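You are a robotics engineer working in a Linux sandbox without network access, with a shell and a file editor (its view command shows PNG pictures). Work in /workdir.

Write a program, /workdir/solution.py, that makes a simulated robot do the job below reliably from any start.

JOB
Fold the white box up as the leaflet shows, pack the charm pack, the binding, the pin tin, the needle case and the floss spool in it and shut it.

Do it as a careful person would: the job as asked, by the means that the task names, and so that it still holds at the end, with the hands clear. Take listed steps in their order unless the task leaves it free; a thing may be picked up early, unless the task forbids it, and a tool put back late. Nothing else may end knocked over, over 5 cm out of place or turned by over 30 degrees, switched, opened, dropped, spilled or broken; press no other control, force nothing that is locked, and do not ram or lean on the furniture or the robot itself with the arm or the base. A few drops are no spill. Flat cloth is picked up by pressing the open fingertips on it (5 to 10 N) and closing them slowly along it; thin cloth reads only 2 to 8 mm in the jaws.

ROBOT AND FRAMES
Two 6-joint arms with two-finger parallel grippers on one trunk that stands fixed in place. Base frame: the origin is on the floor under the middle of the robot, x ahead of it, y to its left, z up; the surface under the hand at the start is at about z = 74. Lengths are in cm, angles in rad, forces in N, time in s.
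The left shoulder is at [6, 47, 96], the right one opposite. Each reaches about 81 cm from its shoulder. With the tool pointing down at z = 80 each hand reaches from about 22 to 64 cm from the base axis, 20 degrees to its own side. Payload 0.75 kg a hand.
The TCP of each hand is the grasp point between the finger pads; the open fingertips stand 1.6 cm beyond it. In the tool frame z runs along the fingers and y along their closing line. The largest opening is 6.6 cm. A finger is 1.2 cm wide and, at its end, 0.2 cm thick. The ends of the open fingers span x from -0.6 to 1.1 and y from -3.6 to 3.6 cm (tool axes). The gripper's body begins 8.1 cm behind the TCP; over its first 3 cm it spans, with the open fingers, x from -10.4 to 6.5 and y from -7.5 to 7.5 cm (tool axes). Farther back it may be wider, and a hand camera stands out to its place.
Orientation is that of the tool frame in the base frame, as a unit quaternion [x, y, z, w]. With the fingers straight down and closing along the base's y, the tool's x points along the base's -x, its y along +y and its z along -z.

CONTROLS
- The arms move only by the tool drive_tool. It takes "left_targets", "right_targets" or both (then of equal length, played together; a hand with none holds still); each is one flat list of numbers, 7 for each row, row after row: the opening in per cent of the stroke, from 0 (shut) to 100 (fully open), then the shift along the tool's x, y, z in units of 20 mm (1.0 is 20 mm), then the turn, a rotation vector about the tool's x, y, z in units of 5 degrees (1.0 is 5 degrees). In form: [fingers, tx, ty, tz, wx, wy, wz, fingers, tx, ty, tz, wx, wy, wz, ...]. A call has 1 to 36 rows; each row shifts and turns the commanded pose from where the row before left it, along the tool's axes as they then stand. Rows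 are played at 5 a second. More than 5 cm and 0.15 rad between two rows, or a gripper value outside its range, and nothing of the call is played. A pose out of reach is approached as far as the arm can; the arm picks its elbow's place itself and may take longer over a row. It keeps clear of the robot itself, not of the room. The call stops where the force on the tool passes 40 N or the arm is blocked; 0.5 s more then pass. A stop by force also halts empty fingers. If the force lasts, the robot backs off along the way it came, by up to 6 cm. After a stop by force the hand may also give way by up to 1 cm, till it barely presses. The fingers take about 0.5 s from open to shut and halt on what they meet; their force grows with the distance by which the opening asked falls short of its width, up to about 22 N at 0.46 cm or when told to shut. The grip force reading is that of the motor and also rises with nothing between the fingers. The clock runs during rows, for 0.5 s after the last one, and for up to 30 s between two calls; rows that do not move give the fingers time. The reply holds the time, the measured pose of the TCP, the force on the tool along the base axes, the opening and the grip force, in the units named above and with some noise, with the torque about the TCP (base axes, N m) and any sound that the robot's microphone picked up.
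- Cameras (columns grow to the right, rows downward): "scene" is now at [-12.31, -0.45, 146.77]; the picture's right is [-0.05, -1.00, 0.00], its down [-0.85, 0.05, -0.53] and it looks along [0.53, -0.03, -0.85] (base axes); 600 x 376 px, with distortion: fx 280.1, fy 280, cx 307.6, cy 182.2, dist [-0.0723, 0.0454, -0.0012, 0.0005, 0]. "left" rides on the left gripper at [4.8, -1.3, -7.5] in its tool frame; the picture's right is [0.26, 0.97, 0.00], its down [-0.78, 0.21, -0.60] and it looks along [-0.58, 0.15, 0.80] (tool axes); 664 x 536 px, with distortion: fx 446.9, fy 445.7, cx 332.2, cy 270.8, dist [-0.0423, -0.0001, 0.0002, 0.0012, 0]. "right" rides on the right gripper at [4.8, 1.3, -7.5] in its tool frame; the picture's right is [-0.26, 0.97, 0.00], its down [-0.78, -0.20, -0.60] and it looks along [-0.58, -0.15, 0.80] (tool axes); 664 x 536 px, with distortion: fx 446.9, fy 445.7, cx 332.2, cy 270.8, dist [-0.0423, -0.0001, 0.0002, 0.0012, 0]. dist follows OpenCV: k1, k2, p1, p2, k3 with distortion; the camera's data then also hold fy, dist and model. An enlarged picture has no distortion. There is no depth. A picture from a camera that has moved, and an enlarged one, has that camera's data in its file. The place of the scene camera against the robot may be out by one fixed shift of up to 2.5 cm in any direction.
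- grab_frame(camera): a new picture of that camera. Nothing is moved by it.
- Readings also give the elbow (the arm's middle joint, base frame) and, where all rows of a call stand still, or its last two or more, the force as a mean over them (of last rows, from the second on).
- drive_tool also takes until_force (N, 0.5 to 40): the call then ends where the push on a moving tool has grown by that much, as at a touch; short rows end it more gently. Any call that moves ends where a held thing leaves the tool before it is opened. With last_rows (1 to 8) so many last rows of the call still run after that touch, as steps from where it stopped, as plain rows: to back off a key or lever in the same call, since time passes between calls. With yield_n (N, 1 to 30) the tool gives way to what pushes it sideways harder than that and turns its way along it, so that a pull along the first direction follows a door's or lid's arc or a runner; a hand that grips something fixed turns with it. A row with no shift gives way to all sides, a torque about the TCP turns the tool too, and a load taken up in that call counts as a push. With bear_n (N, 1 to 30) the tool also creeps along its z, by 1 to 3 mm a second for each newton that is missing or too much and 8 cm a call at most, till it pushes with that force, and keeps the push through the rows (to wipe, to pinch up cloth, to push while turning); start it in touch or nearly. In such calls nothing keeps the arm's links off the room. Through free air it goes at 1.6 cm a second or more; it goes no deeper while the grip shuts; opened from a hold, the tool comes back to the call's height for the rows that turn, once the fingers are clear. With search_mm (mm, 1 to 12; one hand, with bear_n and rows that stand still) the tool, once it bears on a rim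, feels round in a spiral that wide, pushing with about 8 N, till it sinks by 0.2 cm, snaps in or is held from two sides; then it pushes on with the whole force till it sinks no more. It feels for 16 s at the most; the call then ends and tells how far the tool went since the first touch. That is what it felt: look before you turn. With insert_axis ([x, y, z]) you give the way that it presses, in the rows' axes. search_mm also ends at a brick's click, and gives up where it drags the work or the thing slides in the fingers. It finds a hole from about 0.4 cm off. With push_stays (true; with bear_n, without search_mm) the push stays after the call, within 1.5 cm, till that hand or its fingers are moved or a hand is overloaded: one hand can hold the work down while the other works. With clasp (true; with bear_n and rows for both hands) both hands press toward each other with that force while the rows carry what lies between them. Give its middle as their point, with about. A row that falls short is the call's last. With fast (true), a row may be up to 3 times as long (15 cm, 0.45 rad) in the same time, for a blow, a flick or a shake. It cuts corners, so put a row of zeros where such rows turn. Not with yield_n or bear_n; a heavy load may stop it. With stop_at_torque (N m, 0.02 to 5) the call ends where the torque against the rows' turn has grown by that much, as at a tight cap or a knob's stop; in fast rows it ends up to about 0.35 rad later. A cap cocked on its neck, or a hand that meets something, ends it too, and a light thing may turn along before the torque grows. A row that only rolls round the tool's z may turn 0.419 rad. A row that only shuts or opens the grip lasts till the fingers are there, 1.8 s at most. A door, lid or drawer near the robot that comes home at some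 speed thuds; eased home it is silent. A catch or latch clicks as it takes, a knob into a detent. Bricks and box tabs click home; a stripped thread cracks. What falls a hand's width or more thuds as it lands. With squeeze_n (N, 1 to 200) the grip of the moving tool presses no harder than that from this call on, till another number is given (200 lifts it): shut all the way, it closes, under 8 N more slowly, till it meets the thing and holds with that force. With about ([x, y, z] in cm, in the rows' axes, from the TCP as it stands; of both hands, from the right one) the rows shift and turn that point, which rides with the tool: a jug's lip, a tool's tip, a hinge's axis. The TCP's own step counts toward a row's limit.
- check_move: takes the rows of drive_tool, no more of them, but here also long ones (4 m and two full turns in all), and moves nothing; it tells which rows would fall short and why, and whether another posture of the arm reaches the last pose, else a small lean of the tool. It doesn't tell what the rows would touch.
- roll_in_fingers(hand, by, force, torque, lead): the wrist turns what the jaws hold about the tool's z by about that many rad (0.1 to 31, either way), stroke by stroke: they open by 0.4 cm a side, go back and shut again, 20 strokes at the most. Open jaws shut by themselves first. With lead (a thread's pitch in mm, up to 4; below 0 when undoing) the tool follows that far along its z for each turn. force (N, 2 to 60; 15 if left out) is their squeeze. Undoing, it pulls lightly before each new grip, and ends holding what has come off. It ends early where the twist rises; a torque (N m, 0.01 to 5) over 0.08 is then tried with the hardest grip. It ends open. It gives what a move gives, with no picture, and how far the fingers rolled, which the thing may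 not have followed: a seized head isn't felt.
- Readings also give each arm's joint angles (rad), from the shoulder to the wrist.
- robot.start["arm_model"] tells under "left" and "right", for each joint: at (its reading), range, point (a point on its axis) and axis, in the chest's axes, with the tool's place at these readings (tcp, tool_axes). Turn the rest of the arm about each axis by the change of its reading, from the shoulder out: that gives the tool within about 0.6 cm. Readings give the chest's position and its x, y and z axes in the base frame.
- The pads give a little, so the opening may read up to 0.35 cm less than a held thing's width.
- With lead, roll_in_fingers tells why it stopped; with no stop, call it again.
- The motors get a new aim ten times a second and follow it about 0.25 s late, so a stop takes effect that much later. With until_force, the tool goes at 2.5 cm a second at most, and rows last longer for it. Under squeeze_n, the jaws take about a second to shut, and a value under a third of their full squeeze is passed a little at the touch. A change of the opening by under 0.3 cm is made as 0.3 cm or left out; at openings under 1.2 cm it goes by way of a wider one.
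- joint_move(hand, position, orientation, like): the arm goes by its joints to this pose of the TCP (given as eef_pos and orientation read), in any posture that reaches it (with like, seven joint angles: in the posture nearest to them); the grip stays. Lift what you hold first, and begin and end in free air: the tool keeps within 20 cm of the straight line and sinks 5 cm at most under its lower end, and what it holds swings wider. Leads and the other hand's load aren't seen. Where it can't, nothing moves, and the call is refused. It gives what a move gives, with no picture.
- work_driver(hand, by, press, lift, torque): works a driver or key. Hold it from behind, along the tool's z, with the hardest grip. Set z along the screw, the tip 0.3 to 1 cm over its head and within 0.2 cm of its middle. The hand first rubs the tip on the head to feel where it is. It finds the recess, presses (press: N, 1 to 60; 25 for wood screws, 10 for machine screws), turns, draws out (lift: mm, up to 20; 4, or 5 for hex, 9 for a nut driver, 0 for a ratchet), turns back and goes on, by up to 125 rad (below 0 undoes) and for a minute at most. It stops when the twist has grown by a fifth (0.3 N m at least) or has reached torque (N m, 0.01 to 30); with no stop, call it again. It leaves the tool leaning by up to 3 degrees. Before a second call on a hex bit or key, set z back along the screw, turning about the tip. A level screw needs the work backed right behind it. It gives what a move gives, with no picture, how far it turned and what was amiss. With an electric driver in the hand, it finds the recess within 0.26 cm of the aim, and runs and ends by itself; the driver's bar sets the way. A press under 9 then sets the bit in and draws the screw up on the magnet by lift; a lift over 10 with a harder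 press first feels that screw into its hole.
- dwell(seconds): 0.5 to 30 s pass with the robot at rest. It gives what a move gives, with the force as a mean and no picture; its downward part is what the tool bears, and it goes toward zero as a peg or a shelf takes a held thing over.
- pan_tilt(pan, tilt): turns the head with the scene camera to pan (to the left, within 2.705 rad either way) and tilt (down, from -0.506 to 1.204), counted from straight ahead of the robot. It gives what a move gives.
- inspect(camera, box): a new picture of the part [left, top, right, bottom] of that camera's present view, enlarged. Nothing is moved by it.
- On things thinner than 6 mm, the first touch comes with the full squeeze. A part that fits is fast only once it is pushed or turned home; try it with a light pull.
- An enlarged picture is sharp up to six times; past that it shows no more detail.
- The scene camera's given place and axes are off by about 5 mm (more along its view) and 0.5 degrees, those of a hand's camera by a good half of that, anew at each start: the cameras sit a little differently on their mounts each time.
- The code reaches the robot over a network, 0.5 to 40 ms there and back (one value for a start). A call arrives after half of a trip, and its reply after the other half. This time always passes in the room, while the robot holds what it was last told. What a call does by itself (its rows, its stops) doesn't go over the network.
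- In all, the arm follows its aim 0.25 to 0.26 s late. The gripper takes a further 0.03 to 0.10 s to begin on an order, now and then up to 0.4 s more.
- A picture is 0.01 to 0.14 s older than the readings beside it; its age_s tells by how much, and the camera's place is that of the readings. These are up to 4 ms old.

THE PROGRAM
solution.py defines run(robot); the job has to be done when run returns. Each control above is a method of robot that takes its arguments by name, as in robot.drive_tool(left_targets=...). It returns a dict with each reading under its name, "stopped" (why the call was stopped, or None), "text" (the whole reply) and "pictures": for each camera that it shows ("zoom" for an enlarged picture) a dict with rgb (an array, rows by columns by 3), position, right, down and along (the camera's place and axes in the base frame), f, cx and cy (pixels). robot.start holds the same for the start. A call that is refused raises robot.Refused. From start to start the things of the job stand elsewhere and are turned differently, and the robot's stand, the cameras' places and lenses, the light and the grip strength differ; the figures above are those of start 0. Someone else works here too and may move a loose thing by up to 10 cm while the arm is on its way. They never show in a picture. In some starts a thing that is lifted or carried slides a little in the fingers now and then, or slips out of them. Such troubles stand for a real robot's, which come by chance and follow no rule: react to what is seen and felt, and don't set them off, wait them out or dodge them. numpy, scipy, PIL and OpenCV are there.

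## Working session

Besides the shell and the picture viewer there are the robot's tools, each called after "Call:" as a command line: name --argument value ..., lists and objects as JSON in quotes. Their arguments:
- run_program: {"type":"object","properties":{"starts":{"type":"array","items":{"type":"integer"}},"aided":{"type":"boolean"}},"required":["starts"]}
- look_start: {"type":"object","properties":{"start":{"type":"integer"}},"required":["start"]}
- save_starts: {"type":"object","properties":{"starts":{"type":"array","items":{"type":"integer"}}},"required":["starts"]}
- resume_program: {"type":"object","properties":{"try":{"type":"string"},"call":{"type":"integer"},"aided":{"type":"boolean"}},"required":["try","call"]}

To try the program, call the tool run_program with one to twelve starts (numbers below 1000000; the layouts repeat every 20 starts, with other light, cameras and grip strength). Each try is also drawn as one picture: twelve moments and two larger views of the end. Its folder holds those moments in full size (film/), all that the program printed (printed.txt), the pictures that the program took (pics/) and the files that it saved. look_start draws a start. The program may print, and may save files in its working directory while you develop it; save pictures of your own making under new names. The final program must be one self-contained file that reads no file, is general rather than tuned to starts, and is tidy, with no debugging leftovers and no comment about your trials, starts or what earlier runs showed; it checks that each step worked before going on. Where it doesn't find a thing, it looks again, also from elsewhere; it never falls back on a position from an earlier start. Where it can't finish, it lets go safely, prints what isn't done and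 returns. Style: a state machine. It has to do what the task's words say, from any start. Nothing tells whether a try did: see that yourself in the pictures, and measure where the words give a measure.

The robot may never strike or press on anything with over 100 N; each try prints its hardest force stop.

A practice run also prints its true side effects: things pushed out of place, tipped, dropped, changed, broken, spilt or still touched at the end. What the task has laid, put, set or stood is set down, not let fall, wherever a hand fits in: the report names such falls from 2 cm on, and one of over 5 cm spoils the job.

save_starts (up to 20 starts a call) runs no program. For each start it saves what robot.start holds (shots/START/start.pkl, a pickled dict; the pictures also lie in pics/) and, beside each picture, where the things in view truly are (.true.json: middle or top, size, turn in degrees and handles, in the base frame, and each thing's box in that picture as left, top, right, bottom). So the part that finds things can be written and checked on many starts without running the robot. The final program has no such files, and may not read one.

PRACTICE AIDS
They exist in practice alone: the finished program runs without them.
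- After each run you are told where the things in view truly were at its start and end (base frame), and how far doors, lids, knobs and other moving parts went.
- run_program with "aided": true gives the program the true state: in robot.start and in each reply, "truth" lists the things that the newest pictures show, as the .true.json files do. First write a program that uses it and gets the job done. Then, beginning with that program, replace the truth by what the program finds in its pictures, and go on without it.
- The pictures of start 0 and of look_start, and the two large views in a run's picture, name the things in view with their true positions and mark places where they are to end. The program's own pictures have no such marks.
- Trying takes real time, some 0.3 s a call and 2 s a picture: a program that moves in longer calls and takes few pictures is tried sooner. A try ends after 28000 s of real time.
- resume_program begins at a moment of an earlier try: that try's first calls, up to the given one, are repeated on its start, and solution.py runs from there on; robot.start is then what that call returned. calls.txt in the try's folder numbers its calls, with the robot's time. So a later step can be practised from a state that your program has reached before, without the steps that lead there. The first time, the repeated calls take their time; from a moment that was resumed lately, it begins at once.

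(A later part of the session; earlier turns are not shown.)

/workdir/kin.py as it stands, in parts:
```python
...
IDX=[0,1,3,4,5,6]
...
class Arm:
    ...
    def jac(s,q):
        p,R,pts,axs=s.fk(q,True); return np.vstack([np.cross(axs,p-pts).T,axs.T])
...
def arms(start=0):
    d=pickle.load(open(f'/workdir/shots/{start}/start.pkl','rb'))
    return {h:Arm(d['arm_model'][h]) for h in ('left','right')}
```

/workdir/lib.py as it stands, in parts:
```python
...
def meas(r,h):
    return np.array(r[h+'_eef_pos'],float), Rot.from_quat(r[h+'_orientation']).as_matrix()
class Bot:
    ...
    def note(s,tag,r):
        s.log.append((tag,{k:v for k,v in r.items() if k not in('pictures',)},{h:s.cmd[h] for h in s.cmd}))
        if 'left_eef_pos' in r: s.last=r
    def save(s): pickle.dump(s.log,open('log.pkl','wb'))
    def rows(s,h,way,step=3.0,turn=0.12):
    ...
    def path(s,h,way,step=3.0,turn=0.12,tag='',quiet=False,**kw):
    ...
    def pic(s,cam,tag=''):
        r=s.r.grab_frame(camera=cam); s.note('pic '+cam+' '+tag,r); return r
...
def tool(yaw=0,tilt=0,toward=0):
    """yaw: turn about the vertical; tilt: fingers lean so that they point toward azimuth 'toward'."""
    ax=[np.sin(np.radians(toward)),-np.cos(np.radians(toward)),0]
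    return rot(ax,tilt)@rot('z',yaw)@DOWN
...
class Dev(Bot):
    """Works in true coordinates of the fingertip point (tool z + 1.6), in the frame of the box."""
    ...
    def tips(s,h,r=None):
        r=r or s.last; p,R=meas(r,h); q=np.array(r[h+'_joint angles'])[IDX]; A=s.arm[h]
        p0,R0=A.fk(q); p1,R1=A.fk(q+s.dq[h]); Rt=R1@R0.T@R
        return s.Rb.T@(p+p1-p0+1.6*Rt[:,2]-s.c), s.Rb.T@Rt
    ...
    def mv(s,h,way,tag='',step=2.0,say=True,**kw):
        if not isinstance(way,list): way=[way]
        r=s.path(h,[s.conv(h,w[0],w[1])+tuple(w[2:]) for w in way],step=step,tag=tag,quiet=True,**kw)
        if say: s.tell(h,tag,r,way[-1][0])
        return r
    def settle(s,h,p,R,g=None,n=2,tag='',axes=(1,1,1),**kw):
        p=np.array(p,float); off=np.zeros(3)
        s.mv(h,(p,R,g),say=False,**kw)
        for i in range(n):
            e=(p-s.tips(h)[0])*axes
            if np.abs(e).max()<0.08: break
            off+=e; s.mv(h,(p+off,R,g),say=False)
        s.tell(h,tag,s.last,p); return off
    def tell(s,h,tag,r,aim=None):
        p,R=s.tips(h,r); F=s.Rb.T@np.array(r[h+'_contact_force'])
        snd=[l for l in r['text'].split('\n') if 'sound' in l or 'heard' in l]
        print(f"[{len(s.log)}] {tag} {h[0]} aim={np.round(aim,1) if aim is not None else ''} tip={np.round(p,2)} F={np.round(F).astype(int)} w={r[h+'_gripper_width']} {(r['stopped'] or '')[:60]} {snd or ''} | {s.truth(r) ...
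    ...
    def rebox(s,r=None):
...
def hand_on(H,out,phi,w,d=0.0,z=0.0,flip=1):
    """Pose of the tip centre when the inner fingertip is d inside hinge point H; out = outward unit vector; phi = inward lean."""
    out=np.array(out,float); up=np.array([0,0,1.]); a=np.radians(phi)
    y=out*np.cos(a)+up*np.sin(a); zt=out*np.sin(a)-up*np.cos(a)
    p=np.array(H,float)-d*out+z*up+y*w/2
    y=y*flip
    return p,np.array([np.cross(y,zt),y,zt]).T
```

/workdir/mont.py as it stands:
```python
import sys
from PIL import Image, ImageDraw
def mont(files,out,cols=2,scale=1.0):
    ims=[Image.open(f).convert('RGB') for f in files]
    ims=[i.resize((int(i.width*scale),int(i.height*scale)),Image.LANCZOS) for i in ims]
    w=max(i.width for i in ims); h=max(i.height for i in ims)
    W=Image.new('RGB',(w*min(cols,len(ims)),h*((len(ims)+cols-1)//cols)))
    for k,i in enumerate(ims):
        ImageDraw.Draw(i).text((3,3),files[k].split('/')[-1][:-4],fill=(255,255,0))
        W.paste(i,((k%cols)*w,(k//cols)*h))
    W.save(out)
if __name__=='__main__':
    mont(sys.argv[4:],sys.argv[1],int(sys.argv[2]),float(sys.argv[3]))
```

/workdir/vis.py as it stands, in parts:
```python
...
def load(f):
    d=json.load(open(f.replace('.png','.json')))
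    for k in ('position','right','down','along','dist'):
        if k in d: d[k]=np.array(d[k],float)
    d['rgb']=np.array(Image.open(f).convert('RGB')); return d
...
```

Call:
run_program --starts '[0]' --aided true

```text
start 0: the program ran to its end; ended at 141 s after 53 calls; force stops 0; side effects: none; picture: runs/009_start0/film.png
truly, at the start (base frame, cm): white box middle [43.1, 22.2, 74.1], turned -6.0 degrees; charm pack middle [52.4, -8.8, 75.7], turned -86.0 degrees; white box inside top [43.1, 22.4, 74.3], turned -6.0 degrees; binding middle [47.4, -16.4, 75.9], turned -90.0 degrees; pin tin middle [42.4, -8.4, 75.7], turned -90.0 degrees; needle case middle [33.4, -10.0, 75.6], turned -96.0 degrees; floss spool middle [37.9, -16.9, 76.0], turned -90.0 degrees; white box left side middle [31.6, 23.5, 74.1], turned to 0.0 degrees (shut 90.0, open 0.0); white box front wall middle [41.8, 10.2, 74.1], turned to -0.0 degrees (shut 90.0, open 0.0); white box wall top middle [41.5, 7.5, 74.1], turned to -0.0 degrees (shut 90.0, open 0.0); white box left front ear middle [30.3, 11.3, 74.1], turned to -0.0 degrees (shut 90.0, open 0.0); white box back wall middle [44.5, 34.2, 74.1], turned to -0.0 degrees (shut 90.0, open 0.0); white box right side middle [54.6, 20.9, 74.1], turned to 0.0 degrees (shut 90.0, open 0.0); white box inner wall middle [41.2, 4.8, 74.1], turned to 0.0 degrees (shut 90.0, open 0.0); white box left back ear middle [33.0, 35.4, 74.1], turned to 0.0 degrees (shut 90.0, open 0.0); white box right front ear middle [53.2, 8.8, 74.1], turned to -0.0 degrees (shut 90.0, open 0.0)
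truly, at the end (base frame, cm): white box middle [43.8, 21.9, 74.1], turned -6.0 degrees; charm pack middle [52.4, -8.8, 75.7], turned -86.0 degrees; white box inside top [43.8, 22.1, 74.3], turned -6.0 degrees; binding middle [47.4, -16.4, 75.9], turned -90.0 degrees; pin tin middle [42.4, -8.4, 75.7], turned -90.0 degrees; needle case middle [33.4, -10.0, 75.6], turned -96.0 degrees; floss spool middle [37.9, -16.9, 76.0], turned -90.0 degrees; kit box parts board middle [43.4, -12.4, 74.4], turned -90.0 degrees; white box lid flap middle [47.2, 56.5, 74.1], turned to -0.0 degrees (shut 90.0, open 0.0); white box left lid wing middle [35.6, 46.8, 74.2], turned to 0.0 degrees (shut 90.0, open 0.0); white box inner wall middle [42.0, 4.5, 74.2], turned to 0.0 degrees (shut 90.0, open 0.0); white box lid middle [46.1, 45.4, 74.1], turned to 0.0 degrees (shut 90.0, open 0.0); white box wall top middle [42.3, 7.2, 74.2], turned to 0.0 degrees (shut 90.0, open 0.0); white box front wall middle [42.6, 9.9, 74.2], turned to 0.1 degrees (shut 90.0, open 0.0); white box left front ear middle [31.1, 10.9, 74.2], turned to 0.1 degrees (shut 90.0, open 0.0); white box left back ear middle [33.5, 35.0, 74.2], turned to 0.4 degrees (shut 90.0, open 0.0)
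truly, parts that move: white box left side turns from 90 (shut) to 0 (open) degrees: 0 at the start, 0 to 0.2 on the way, 0.1 at the end; white box front wall turns from 90 (shut) to 0 (open) degrees: -0 at the start, -0 to 0.2 on the way, 0.1 at the end; white box wall top turns from 90 (shut) to 0 (open) degrees: -0 at the start, -0 to -0 on the way, 0 at the end; white box left front ear turns from 90 (shut) to 0 (open) degrees: -0 at the start, -0 to 0.1 on the way, 0.1 at the end; white box back wall turns from 90 (shut) to 0 (open) degrees: -0 at the start, -0 to -0 on the way, -0 at the end; white box right side turns from 90 (shut) to 0 (open) degrees: 0 at the start, 0 to 0.2 on the way, 0.2 at the end; white box inner wall turns from 90 (shut) to 0 (open) degrees: 0 at the start, 0 to 0 on the way, 0 at the end; white box left back ear turns from 90 (shut) to 0 (open) degrees: 0 at the start, 0 to 0.4 on the way, 0.4 at the end
8  0.01] F=[-7  2  3] w=0.33   | box[-0.1 -0.4  0.1] yaw-1 tilt0 
[23] open l aim=[-10.9   0.1  -0.1] tip=[-10.44  -0.25   0.2 ] F=[ 3 -3  4] w=2.97   | box[ 0.3 -0.4  0.1] yaw0 tilt0 
[24] up l aim=[-10.4   0.1   8.3] tip=[-10.69   0.17   7.72] F=[ 0  0 -4] w=3.04   | box[ 0.3 -0.4  0.1] yaw0 tilt0 
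[25] dwell l aim= tip=[-10.45   0.08   8.1 ] F=[ 1 -1 -3] w=3.04   | box[ 0.3 -0.4  0.1] yaw0 tilt0 
box [43.3 21.8 74. ] -6.3
[30] over l aim=[11.6  0.   1.3] tip=[11.69 -0.02  1.29] F=[-5  2  2] w=6.6   | 
[31] down l aim=[11.8  0.2 -1. ] tip=[11.9  -0.03 -0.31] F=[-5  2  6] w=6.53   | 
[32] close l aim=[11.6  0.2 -0.9] tip=[11.77 -0.1  -0.31] F=[ 4 -1  8] w=4.79   | box[ 0.4 -0.1  0.1] yaw0 tilt0 
[34] roll10 l aim=[11.5  0.2 -0.2] tip=[11.59 -0.09  0.15] F=[ 5 -1 -1] w=2.97   | box[ 0.5 -0.1  0.1] yaw0 tilt0 
[35] roll30 l aim=[11.3  0.2  0.5] tip=[11.23  0.25 -0.03] F=[ 9 -4 -4] w=0.0   | box[ 1.2 -0.1  0.1] yaw1 tilt0 
[36] roll48 l aim=[10.8  0.2  1.1] tip=[10.98  0.28  0.85] F=[ 5 -2 -2] w=0.0   | box[1.2 0.  0.1] yaw1 tilt0 
[37] open l aim=[11.2  0.2  1.8] tip=[11.55  0.3   2.21] F=[0 1 1] w=5.68   | box[1.  0.  0.1] yaw1 tilt0 
[38] back l aim=[12.2  0.2 -0.4] tip=[12.09  0.04 -0.15] F=[-13   5   3] w=5.78   | box[ 0.8 -0.   0.1] yaw0 tilt0 
[39] close l aim=[11.4  0.2 -0.6] tip=[11.76  0.05 -0.17] F=[ 7 -3  5] w=4.32   | box[ 0.9 -0.   0.1] yaw1 tilt0 
[41] roll15 l aim=[11.2  0.2 -0.1] tip=[11.63  0.02  0.43] F=[ 6 -3  4] w=3.99   | box[ 0.9 -0.   0.1] yaw1 tilt0 
[42] roll30 l aim=[10.8  0.2  0.3] tip=[11.34  0.08  0.89] F=[ 5 -3  5] w=3.53   | box[ 1.  -0.1  0.1] yaw1 tilt0 
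[43] roll45 l aim=[10.3  0.2  0.4] tip=[10.74  0.1   1.09] F=[ 3 -1  4] w=2.77   | box[1.  0.  0.2] yaw1 tilt0 
[44] back l aim=[10.6  0.2 -0.2] tip=[10.7   0.01  0.31] F=[-8  4  5] w=2.77   | box[0.7 0.1 0.1] yaw1 tilt0 
[45] close l aim=[ 9.5  0.2 -0.5] tip=[10.06 -0.01 -0.01] F=[ 9 -3  4] w=0.66   | box[1.  0.  0.1] yaw1 tilt0 
[46] roll25 l aim=[ 9.4  0.2 -0.3] tip=[9.94 0.04 0.03] F=[ 7 -4  1] w=0.26   | box[1.  0.1 0.1] yaw1 tilt0 
[47] roll35 l aim=[ 9.4  0.2 -0.3] tip=[9.93 0.08 0.12] F=[ 7 -3  0] w=0.26   | box[1.  0.1 0.1] yaw1 tilt0 
[48] open l aim=[10.7  0.2 -0.1] tip=[10.58 -0.06  0.18] F=[-10   2   4] w=3.0   | box[0.5 0.2 0.1] yaw0 tilt0 
[49] up l aim=[10.2  0.2  8.3] tip=[9.78 0.4  6.92] F=[ 0 -1 -6] w=3.0   | box[0.5 0.2 0.1] yaw0 tilt0 
[50] dwell l aim= tip=[10.    0.27  7.49] F=[ 3 -1 -3] w=3.0   | box[0.5 0.2 0.1] yaw0 tilt0 
box [43.8 21.9 74. ] -6.0
```

```bash
cd /workdir; p=runs/009_start0/pics; head -5 runs/009_start0/printed.txt; python3 mont.py v/a.png 2 0.7 $(ls $p/*_left.png | sed -n '2p;4p')
```

```text
[5] over l aim=[-11.6   0.    1.3] tip=[-11.69   0.05   1.19] F=[ 2 -1  1] w=6.6   | 
[6] down l aim=[-11.9   0.1  -1. ] tip=[-11.8    0.15  -0.13] F=[-8  8 25] w=6.6   | 
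[7] close l aim=[-11.7   0.1  -0.9] tip=[-12.16   0.14  -0.19] F=[-13   8  27] w=5.91   | 
[9] roll10 l aim=[-11.7   0.1  -0.2] tip=[-11.31  -0.12   0.25] F=[-2  0  3] w=3.1   | box[-0.3 -0.2  0.1] yaw-1 tilt0 
[10] roll30 l aim=[-11.4   0.1   0.5] tip=[-11.43  -0.12   0.76] F=[-7  3  2] w=0.0   | box[-0.6 -0.3  0.1] yaw-1 tilt0 
```

View /workdir/v/a.png

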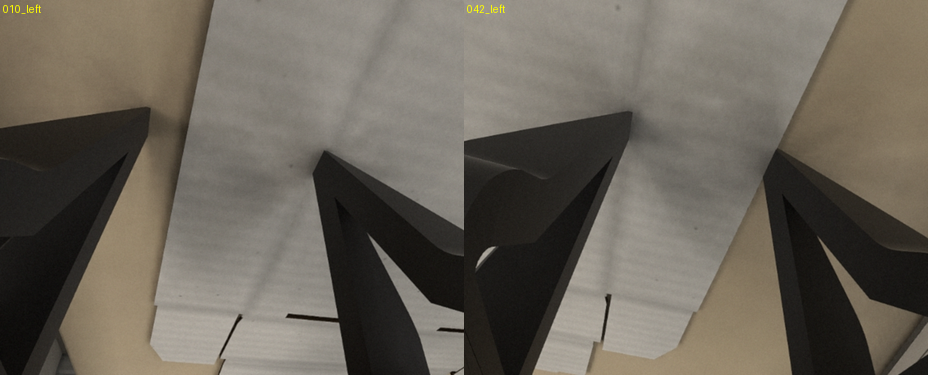

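```bash
cd /workdir; cat > t.py <<'EOF'
from lib import *
from kin import *
import glob
np.set_printoptions(precision=2,suppress=True,linewidth=150)
A=arms(0)
for h in ('left','right'):
    X=[];Y=[];free=[];Q=[];MV=[]
    for f in sorted(glob.glob('runs/00[346789]_start0/log.pkl')):
        prev=None
        for tag,r,cmd in pickle.load(open(f,'rb')):
            if 'left_eef_pos' not in r: continue
            q=np.array(r[h+'_joint angles'])[IDX]
            p,R=meas(r,h); J=A[h].jac(q); J[:3]/=100
            e=np.r_[(cmd[h][0]-p)/100,Rot.from_matrix(cmd[h][1]@R.T).as_rotvec()]
            if np.linalg.cond(J)>80: continue
            dq=np.linalg.solve(J,e); tau=J.T@np.r_[r[h+'_contact_force'],r[h+'_moment']]
            X.append(dq);Y.append(tau);free.append(p[2]>79);Q.append(q); MV.append(np.zeros(6) if prev is None else q-prev); prev=q
    X=np.array(X);Y=np.array(Y);free=np.array(free);MV=np.array(MV)
    for j in range(6):
        a=np.polyfit(X[:,j],Y[:,j],1); res=Y[:,j]-np.polyval(a,X[:,j])
        up=free&(MV[:,j]>0.02); dn=free&(MV[:,j]<-0.02)
        print(h,j,'k',a.round(2),'res',res.std().round(2),'of',Y[:,j].std().round(2),'| free dq deg up',np.degrees([X[up,j].mean(),X[up,j].std()]),'dn',np.degrees([X[dn,j].mean(),X[dn,j].std()]),'tau',np.array([Y[up,j].mean(),Y[dn,j].mean()]))
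EOF
python3 t.py
```

```text
left 0 k [-32.05   0.13] res 0.38 of 0.43 | free dq deg up [0.22 0.16] dn [0.07 0.37] tau [-0.19  0.33]
left 1 k [-119.99   -0.37] res 1.41 of 1.93 | free dq deg up [0.45 0.28] dn [-0.54  0.48] tau [0.42 0.88]
left 2 k [-141.9    0.4] res 1.38 of 1.98 | free dq deg up [-0.05  0.6 ] dn [-0.46  0.48] tau [-0.71  2.27]
left 3 k [-4.27 -0.02] res 0.2 of 0.2 | free dq deg up [-0.33  0.5 ] dn [-0.13  0.28] tau [-0.06 -0.04]
left 4 k [-35.6    0.41] res 1.25 of 1.29 | free dq deg up [0.22 0.35] dn [-0.06  0.22] tau [ 0.62 -0.18]
left 5 k [-3.49  0.02] res 0.1 of 0.1 | free dq deg up [0.29 0.42] dn [-0.34  0.47] tau [-0.09  0.08]
right 0 k [-40.05   0.16] res 0.36 of 0.37 | free dq deg up [-0.01  0.06] dn [-0.07  0.17] tau [-0.08 -0.03]
right 1 k [-93.28  -0.51] res 1.23 of 1.46 | free dq deg up [0.17 0.14] dn [-0.68  0.71] tau [0.4  0.74]
right 2 k [-15.    0.4] res 1.31 of 1.32 | free dq deg up [0.39 0.36] dn [-0.08  0.31] tau [-1.76  2.73]
right 3 k [0.5  0.02] res 0.12 of 0.12 | free dq deg up [0.4 0.6] dn [-0.04  0.03] tau [-0.15  0.  ]
right 4 k [-58.26  -0.04] res 0.81 of 0.91 | free dq deg up [-0.39  0.05] dn [-0.42  0.61] tau [1.87 0.64]
right 5 k [1.53 0.05] res 0.04 of 0.04 | free dq deg up [-0.2  0. ] dn [-0.39  0.45] tau [-0.01  0.05]
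```

```bash
cd /workdir; cat >> lib.py <<'EOF'
def still(b,h,g,n=1,tag='',say=True,**kw):
    b.g[h]=g
    r=b.r.drive_tool(**{h+'_targets':[g,0,0,0,0,0,0]*n},**kw); b.note(tag,r)
    if say: b.tell(h,tag,r)
    return r
def raw(b,h,rows,tag='',say=True,**kw):
    r=b.r.drive_tool(**{h+'_targets':[float(x) for row in rows for x in row]},**kw); b.note(tag,r); b.g[h]=rows[-1][0]
    b.cmd[h]=meas(r,h)
    if say: b.tell(h,tag,r)
    return r
EOF
cat > solution.py <<'EOF'
import sys; sys.path.insert(0,'/workdir')
from lib import *
np.set_printoptions(suppress=True)
def run(robot):
    b=Dev(robot); sc=robot.start['pictures']['scene']
    b.mv('right',((0,-30,25),tool(0)),say=False,step=3)
    for name,s,flip in (('Rs',1,1),('Ls',-1,-1)):
      for i,(b1,b2,sq) in enumerate(((2,10,10),(2,15,22),(6,6,22))):
        print('---',name,b1,b2,sq)
        H=np.array([s*9.15,0,0]); out=(s,0,0)
        P=lambda phi,w,d=0,z=0:hand_on(H,out,phi,w,d,z,flip)
        if i==0: b.mv('left',P(-3,6.6,1.1,12)+(100,),say=False,step=3)
        b.settle('left',*P(-3,6.6,1.1,1.2),100,tag='over',squeeze_n=200)
        still(b,'left',100,5,'bear',bear_n=b1)
        still(b,'left',85,3,'close',bear_n=b1)
        still(b,'left',85,5,'bear',bear_n=b2)
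        still(b,'left',0,5,'shut',bear_n=b2,squeeze_n=sq)
        if i==0: b.pic('left')
        w=b.last['left_gripper_width']
        raw(b,'left',[[0,0,0,0,flip*0.6,0,0]]*6,'roll',bear_n=b2,about=[0,-flip*w/2,1.6])
        print('lean',np.degrees(np.arcsin(b.tips('left')[1][0,2]*s)).round(1))
        raw(b,'left',[[100,0,0,0,0,0,0]]*3+[[100,0,0,-1,0,0,0]]*2,'open',squeeze_n=200)
        b.rebox()
    b.save()
EOF
```

```text
(no output)
```

Call:
run_program --starts '[0]' --aided true

```text
start 0: the program ran to its end; ended at 106 s after 59 calls; force stops 1, the hardest at 44 N; side effects: none; picture: runs/010_start0/film.png
truly, at the start (base frame, cm): white box middle [43.1, 22.2, 74.1], turned -6.0 degrees; charm pack middle [52.4, -8.8, 75.7], turned -86.0 degrees; white box inside top [43.1, 22.4, 74.3], turned -6.0 degrees; binding middle [47.4, -16.4, 75.9], turned -90.0 degrees; pin tin middle [42.4, -8.4, 75.7], turned -90.0 degrees; needle case middle [33.4, -10.0, 75.6], turned -96.0 degrees; floss spool middle [37.9, -16.9, 76.0], turned -90.0 degrees; white box left side middle [31.6, 23.5, 74.1], turned to 0.0 degrees (shut 90.0, open 0.0); white box front wall middle [41.8, 10.2, 74.1], turned to -0.0 degrees (shut 90.0, open 0.0); white box wall top middle [41.5, 7.5, 74.1], turned to -0.0 degrees (shut 90.0, open 0.0); white box left front ear middle [30.3, 11.3, 74.1], turned to -0.0 degrees (shut 90.0, open 0.0); white box back wall middle [44.5, 34.2, 74.1], turned to -0.0 degrees (shut 90.0, open 0.0); white box right side middle [54.6, 20.9, 74.1], turned to 0.0 degrees (shut 90.0, open 0.0); white box inner wall middle [41.2, 4.8, 74.1], turned to 0.0 degrees (shut 90.0, open 0.0); white box left back ear middle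 [33.0, 35.4, 74.1], turned to 0.0 degrees (shut 90.0, open 0.0); white box right front ear middle [53.2, 8.8, 74.1], turned to -0.0 degrees (shut 90.0, open 0.0)
truly, at the end (base frame, cm): white box middle [49.1, 21.4, 74.2], turned 1.0 degrees; charm pack middle [52.4, -8.8, 75.7], turned -86.0 degrees; white box inside top [49.1, 21.6, 74.3], turned 1.0 degrees; binding middle [47.4, -16.4, 75.9], turned -90.0 degrees; pin tin middle [42.4, -8.4, 75.7], turned -90.0 degrees; needle case middle [33.4, -10.0, 75.6], turned -96.0 degrees; floss spool middle [37.9, -16.9, 76.0], turned -90.0 degrees; white box left side middle [37.5, 21.2, 74.2], turned to -0.3 degrees (shut 90.0, open 0.0); white box left back ear middle [37.2, 33.2, 74.2], turned to 1.4 degrees (shut 90.0, open 0.0); white box left front ear middle [37.8, 8.9, 74.2], turned to 1.2 degrees (shut 90.0, open 0.0); white box back wall middle [48.8, 33.5, 74.2], turned to -0.1 degrees (shut 90.0, open 0.0); white box front wall middle [49.3, 9.4, 74.2], turned to 0.1 degrees (shut 90.0, open 0.0); white box wall top middle [49.4, 6.6, 74.2], turned to -0.0 degrees (shut 90.0, open 0.0); white box inner wall middle [49.5, 3.9, 74.2], turned to -0.1 degrees (shut 90.0, open 0.0); white box left lid wing middle [37.9, 45.1, 74.2], turned to 0.2 degrees (shut 90.0, open 0.0); white box right side middle [60.6, 21.7, 74.2], turned to 0.1 degrees (shut 90.0, open 0.0)
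truly, parts that move: white box left side turns from 90 (shut) to 0 (open) degrees: 0 at the start, -0.3 to 1 on the way, -0.3 at the end; white box front wall turns from 90 (shut) to 0 (open) degrees: -0 at the start, -0 to 0.6 on the way, 0.1 at the end; white box wall top turns from 90 (shut) to 0 (open) degrees: -0 at the start, -0.1 to -0 on the way, -0 at the end; white box left front ear turns from 90 (shut) to 0 (open) degrees: -0 at the start, -0 to 1.4 on the way, 1.2 at the end; white box back wall turns from 90 (shut) to 0 (open) degrees: -0 at the start, -0.1 to 0.1 on the way, -0.1 at the end; white box right side turns from 90 (shut) to 0 (open) degrees: 0 at the start, -0.5 to 0.5 on the way, 0.1 at the end; white box inner wall turns from 90 (shut) to 0 (open) degrees: 0 at the start, -0.1 to 0 on the way, -0.1 at the end; white box left back ear turns from 90 (shut) to 0 (open) degrees: 0 at the start, 0 to 1.4 on the way, 1.4 at the end
bear l aim= tip=[11.75  0.24 -0.29] F=[-2  2 10] w=5.48   | RB=1 RF=1 
[28] shut l aim= tip=[12.05  0.21 -0.21] F=[ 5  0 10] w=0.0   | box[-1.6 -0.1  0.2] yaw-0 tilt0 RB=1 RF=1 
[29] roll l aim= tip=[11.83  0.21 -0.19] F=[-11   4   8] w=0.0   | box[-1.8 -0.1  0.2] yaw-0 tilt0 RB=1 RF=1 
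lean -13.3
[30] open l aim= tip=[12.04 -0.27  2.43] F=[-35  11   9] w=6.57   | box[-1.8 -0.1  0.2] yaw-0 tilt0 RF=1 RB=1 
box [40.7 22.1 74. ] -7.9
--- Ls 2 10 10
[34] over l aim=[-11.3   0.    1. ] tip=[-11.48   0.12   0.89] F=[ 1  1 -5] w=6.57   | 
[35] bear l aim= tip=[-11.29  -0.07   0.95] F=[-1  3  1] w=6.57   | 
[36] close l aim= tip=[-11.14  -0.21   0.95] F=[-3  3  4] w=5.58   | 
[37] bear l aim= tip=[-11.09  -0.18  -0.13] F=[-10   9  25] w=5.45   | 
[38] shut l aim= tip=[-11.16  -0.42  -0.08] F=[-4  2  6] w=3.7   | box[ 0.8 -0.2  0.1] yaw-0 tilt0 Ls=1 
[40] roll l aim= tip=[-10.87  -0.8    0.24] F=[-3  2  4] w=1.29   | box[ 2.3 -0.1  0.2] yaw2 tilt0 
lean -21.4
[41] open l aim= tip=[-11.87  -0.64   3.65] F=[ 5 -3 -4] w=6.57   | box[ 2.4 -0.1  0.2] yaw3 tilt0 
box [43.1 21.7 74. ] -5.2
--- Ls 2 15 22
[44] over l aim=[-11.3   0.    1. ] tip=[-11.3   -0.05   1.03] F=[-5  3  2] w=6.57   | 
[45] bear l aim= tip=[-11.32  -0.06   0.61] F=[-5  3  4] w=6.57   | 
[46] close l aim= tip=[-11.3   -0.05   0.45] F=[-6  3  3] w=5.58   | 
[47] bear l aim= tip=[-11.01  -0.2   -0.18] F=[-9  6 18] w=5.45   | box[ 0.2 -0.1  0.1] yaw0 tilt0 
[48] shut l aim= tip=[-10.98  -0.43  -0.14] F=[-5  3 15] w=3.7   | box[ 1.  -0.   0.1] yaw1 tilt0 Ls=1 Fw=1 
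[49] roll l aim= tip=[-10.15  -0.98  -0.1 ] F=[-3  1 13] w=0.4   | box[3.4 0.2 0.1] yaw4 tilt0 LB=1 LF=1 
lean -22.9
[50] open l aim= tip=[-11.74  -0.27   2.63] F=[ 3 -3 -6] w=6.53   | box[3.6 0.2 0.2] yaw4 tilt0 LB=1 LF=1 
box [46.7 21.6 74. ] -1.1
--- Ls 6 6 22
[53] over l aim=[-11.3   0.    1. ] tip=[-11.19  -0.12   1.07] F=[-6  4  2] w=6.53   | LB=1 LF=1 
[54] bear l aim= tip=[-11.22  -0.11  -0.16] F=[-6  2  3] w=6.53   | LB=1 LF=1 
[55] close l aim= tip=[-11.12  -0.1   -0.18] F=[-8  7 11] w=5.68   | LB=1 LF=1 
[56] bear l aim= tip=[-11.13  -0.1   -0.18] F=[-8  6 11] w=5.68   | LB=1 LF=1 
[57] shut l aim= tip=[-11.06  -0.39  -0.06] F=[-5  3 10] w=0.0   | box[2.6 0.  0.2] yaw2 tilt0 LB=1 LF=1 
[58] roll l aim= tip=[-10.3   -0.67   0.02] F=[ 1 -2  7] w=0.0   | box[3.4 0.1 0.1] yaw3 tilt0 LB=1 LF=1 
lean -22.3
[59] open l aim= tip=[-11.74  -0.23   3.04] F=[ 3 -5 -5] w=6.6   | box[ 2.4 -0.2  0.2] yaw2 tilt0 LB=1 LF=1 
box [49.1 21.4 74. ] 1.1
```

```bash
cd /workdir; head -n 30 runs/010_start0/printed.txt
```

```text
--- Rs 2 10 10
[5] over l aim=[11.3  0.   1. ] tip=[11.05  0.11  0.67] F=[-6  1  0] w=6.6   | 
[6] bear l aim= tip=[11.15  0.07  0.23] F=[-5  1  3] w=6.6   | 
[7] close l aim= tip=[11.07  0.09 -0.19] F=[-10   3   3] w=5.61   | 
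[8] bear l aim= tip=[11.19  0.11 -0.33] F=[-11   4  14] w=5.41   | 
[9] shut l aim= tip=[11.41  0.11 -0.31] F=[-3  1 11] w=4.95   | 
[11] roll l aim= tip=[11.73  0.35 -0.26] F=[-11   5  13] w=0.36   | box[-1.8  0.3  0.2] yaw-1 tilt0 
lean -13.4
[12] open l aim= tip=[10.14  0.3   0.35] F=[-11   4   1] w=4.79 stopped in row 1 (left hand): the force on the tool passed i  | box[-2.3  0.4  0.1] yaw-2 tilt0 
box [40.8 22.8 74. ] -7.9
--- Rs 2 15 22
[15] over l aim=[11.3  0.   1. ] tip=[11.54 -0.1   1.54] F=[-3  2 -2] w=6.57   | 
[16] bear l aim= tip=[12.04 -0.35  1.63] F=[0 0 3] w=6.57   | 
[17] close l aim= tip=[11.98 -0.37  1.26] F=[-6  3  3] w=5.58   | 
[18] bear l aim= tip=[12.14 -0.51 -0.31] F=[-11   5  16] w=5.68   | 
[19] shut l aim= tip=[12.9  -0.76 -0.21] F=[ 0  1 17] w=0.0   | box[-0.6 -0.1  0.1] yaw-0 tilt0 RF=1 RB=2 
[20] roll l aim= tip=[12.79 -0.73 -0.23] F=[13 -5 14] w=0.0   | box[-0.6 -0.1  0.1] yaw-0 tilt0 RF=1 RB=2 
lean -15.4
[21] open l aim= tip=[12.37 -0.88  1.03] F=[-32  11   9] w=6.6   | box[ 1.8 -0.6  0.2] yaw-0 tilt0 RF=1 RB=1 
box [42.5 22.  74. ] -7.9
--- Rs 6 6 22
[24] over l aim=[11.3  0.   1. ] tip=[11.58  0.42  1.13] F=[-13   5   2] w=6.6   | RB=1 RF=1 
[25] bear l aim= tip=[11.68  0.26 -0.01] F=[-4  1  4] w=6.6   | RB=1 RF=1 
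[26] close l aim= tip=[11.74  0.23 -0.29] F=[-9  4 10] w=5.51   | RB=1 RF=1 
[27] bear l aim= tip=[11.75  0.24 -0.29] F=[-2  2 10] w=5.48   | RB=1 RF=1 
[28] shut l aim= tip=[12.05  0.21 -0.21] F=[ 5  0 10] w=0.0   | box[-1.6 -0.1  0.2] yaw-0 tilt0 RB=1 RF=1 
[29] roll l aim= tip=[11.83  0.21 -0.19] F=[-11   4   8] w=0.0   | box[-1.8 -0.1  0.2] yaw-0 tilt0 RB=1 RF=1 
lean -13.3
[30] open l aim= tip=[12.04 -0.27  2.43] F=[-35  11   9] w=6.57   | box[-1.8 -0.1  0.2] yaw-0 tilt0 RF=1 RB=1 
box [40.7 22.1 74. ] -7.9
```

```bash
cd /workdir; cat > t.py <<'EOF'
from lib import *
from kin import *
import glob
np.set_printoptions(precision=2,suppress=True,linewidth=150)
A=arms(0)
h='left'
X=[];Y=[]
for f in sorted(glob.glob('runs/00[36789]_start0/log.pkl')):
    prev=None
    for tag,r,cmd in pickle.load(open(f,'rb')):
        if 'left_eef_pos' not in r: continue
        q=np.array(r[h+'_joint angles'])[IDX]
        p,R=meas(r,h); J=A[h].jac(q); J[:3]/=100
        e=np.r_[(cmd[h][0]-p)/100,Rot.from_matrix(cmd[h][1]@R.T).as_rotvec()]
        dq=np.linalg.solve(J,e); tau=J.T@np.r_[r[h+'_contact_force'],r[h+'_moment']]
        if prev is not None and np.abs(q-prev[0]).max()<0.3 and np.linalg.cond(J)<60: X.append(dq-prev[1]);Y.append(tau-prev[2])
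        if f.startswith('runs/008'): print(tag.ljust(7),np.degrees(dq),tau)
        prev=q,dq,tau
X=np.array(X);Y=np.array(Y)
for j in range(6):
    a=np.polyfit(X[:,j],Y[:,j],1); res=Y[:,j]-np.polyval(a,X[:,j])
    print(h,j,'k',a.round(2),'res',res.std().round(2),'of',Y[:,j].std().round(2))
EOF
python3 t.py | tail -22
```

```text
roll15  [ 0.05  0.62  0.08  0.02  0.31 -0.31] [-0.22 -0.62  0.87 -0.17  0.62  0.04]
roll25  [-0.36  0.31  0.07  0.24  0.09 -0.77] [ 0.63  0.39  2.61 -0.06  1.49  0.08]
open    [-0.32  0.94  0.21 -0.63 -1.48 -0.27] [ 0.91 -4.14  2.08  0.37  3.21  0.27]
up      [ 0.07 -0.89  0.33 -0.19  0.19 -0.15] [-0.45  0.96 -1.19 -0.09 -1.46 -0.06]
        [ 0.07 -0.47  0.66 -0.04 -0.48 -0.15] [-0.29  0.53 -1.74 -0.16 -1.07 -0.07]
        [ 0.16 -0.69  0.62  0.18 -0.21 -0.25] [-0.04  0.35 -2.51 -0.04 -1.37 -0.03]
        [ 0.24 -0.73  0.6   0.18 -0.02 -0.18] [-0.47  0.11 -2.42 -0.18 -1.4  -0.04]
down    [ 0.25  1.31  0.48 -0.25 -1.    0.5 ] [-0.33 -4.95 -0.23 -0.07  1.56 -0.07]
close   [-0.69  1.44 -0.11 -0.16 -1.71 -0.35] [ 1.15 -6.8   0.85  0.42  2.66 -0.11]
roll0   [-0.44  1.18  0.03 -0.09 -0.48 -0.27] [ 0.89 -3.56  1.36  0.26  1.58  0.15]
roll5   [-0.49  1.09  0.05  0.1  -0.38 -0.51] [ 0.71 -3.66  1.66  0.17  1.84  0.16]
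roll10  [-0.5   0.97  0.28  0.2  -0.7  -0.49] [ 0.53 -3.22  1.37  0.11  1.67  0.15]
roll15  [-0.47  1.09 -0.    0.02 -0.21 -0.4 ] [ 0.43 -2.77  1.68  0.01  1.81  0.16]
roll25  [-0.46  0.89  0.24  0.07 -0.55 -0.41] [ 1.12 -2.83  2.03  0.05  2.41 -0.04]
open    [-0.46  1.22  0.21 -0.48 -1.42 -0.36] [ 0.62 -5.24  0.86  0.24  2.89  0.08]
up      [-0.02 -0.95  0.32 -0.    0.45 -0.04] [-0.06  1.01 -0.97  0.05 -1.3  -0.1 ]
left 0 k [-63.02  -0.08] res 0.34 of 0.44
left 1 k [-138.51   -0.24] res 1.58 of 2.15
left 2 k [-218.81   -0.13] res 1.05 of 2.03
left 3 k [-4.29  0.  ] res 0.21 of 0.21
left 4 k [-57.09  -0.14] res 1.26 of 1.41
left 5 k [-3.87 -0.01] res 0.1 of 0.11
```

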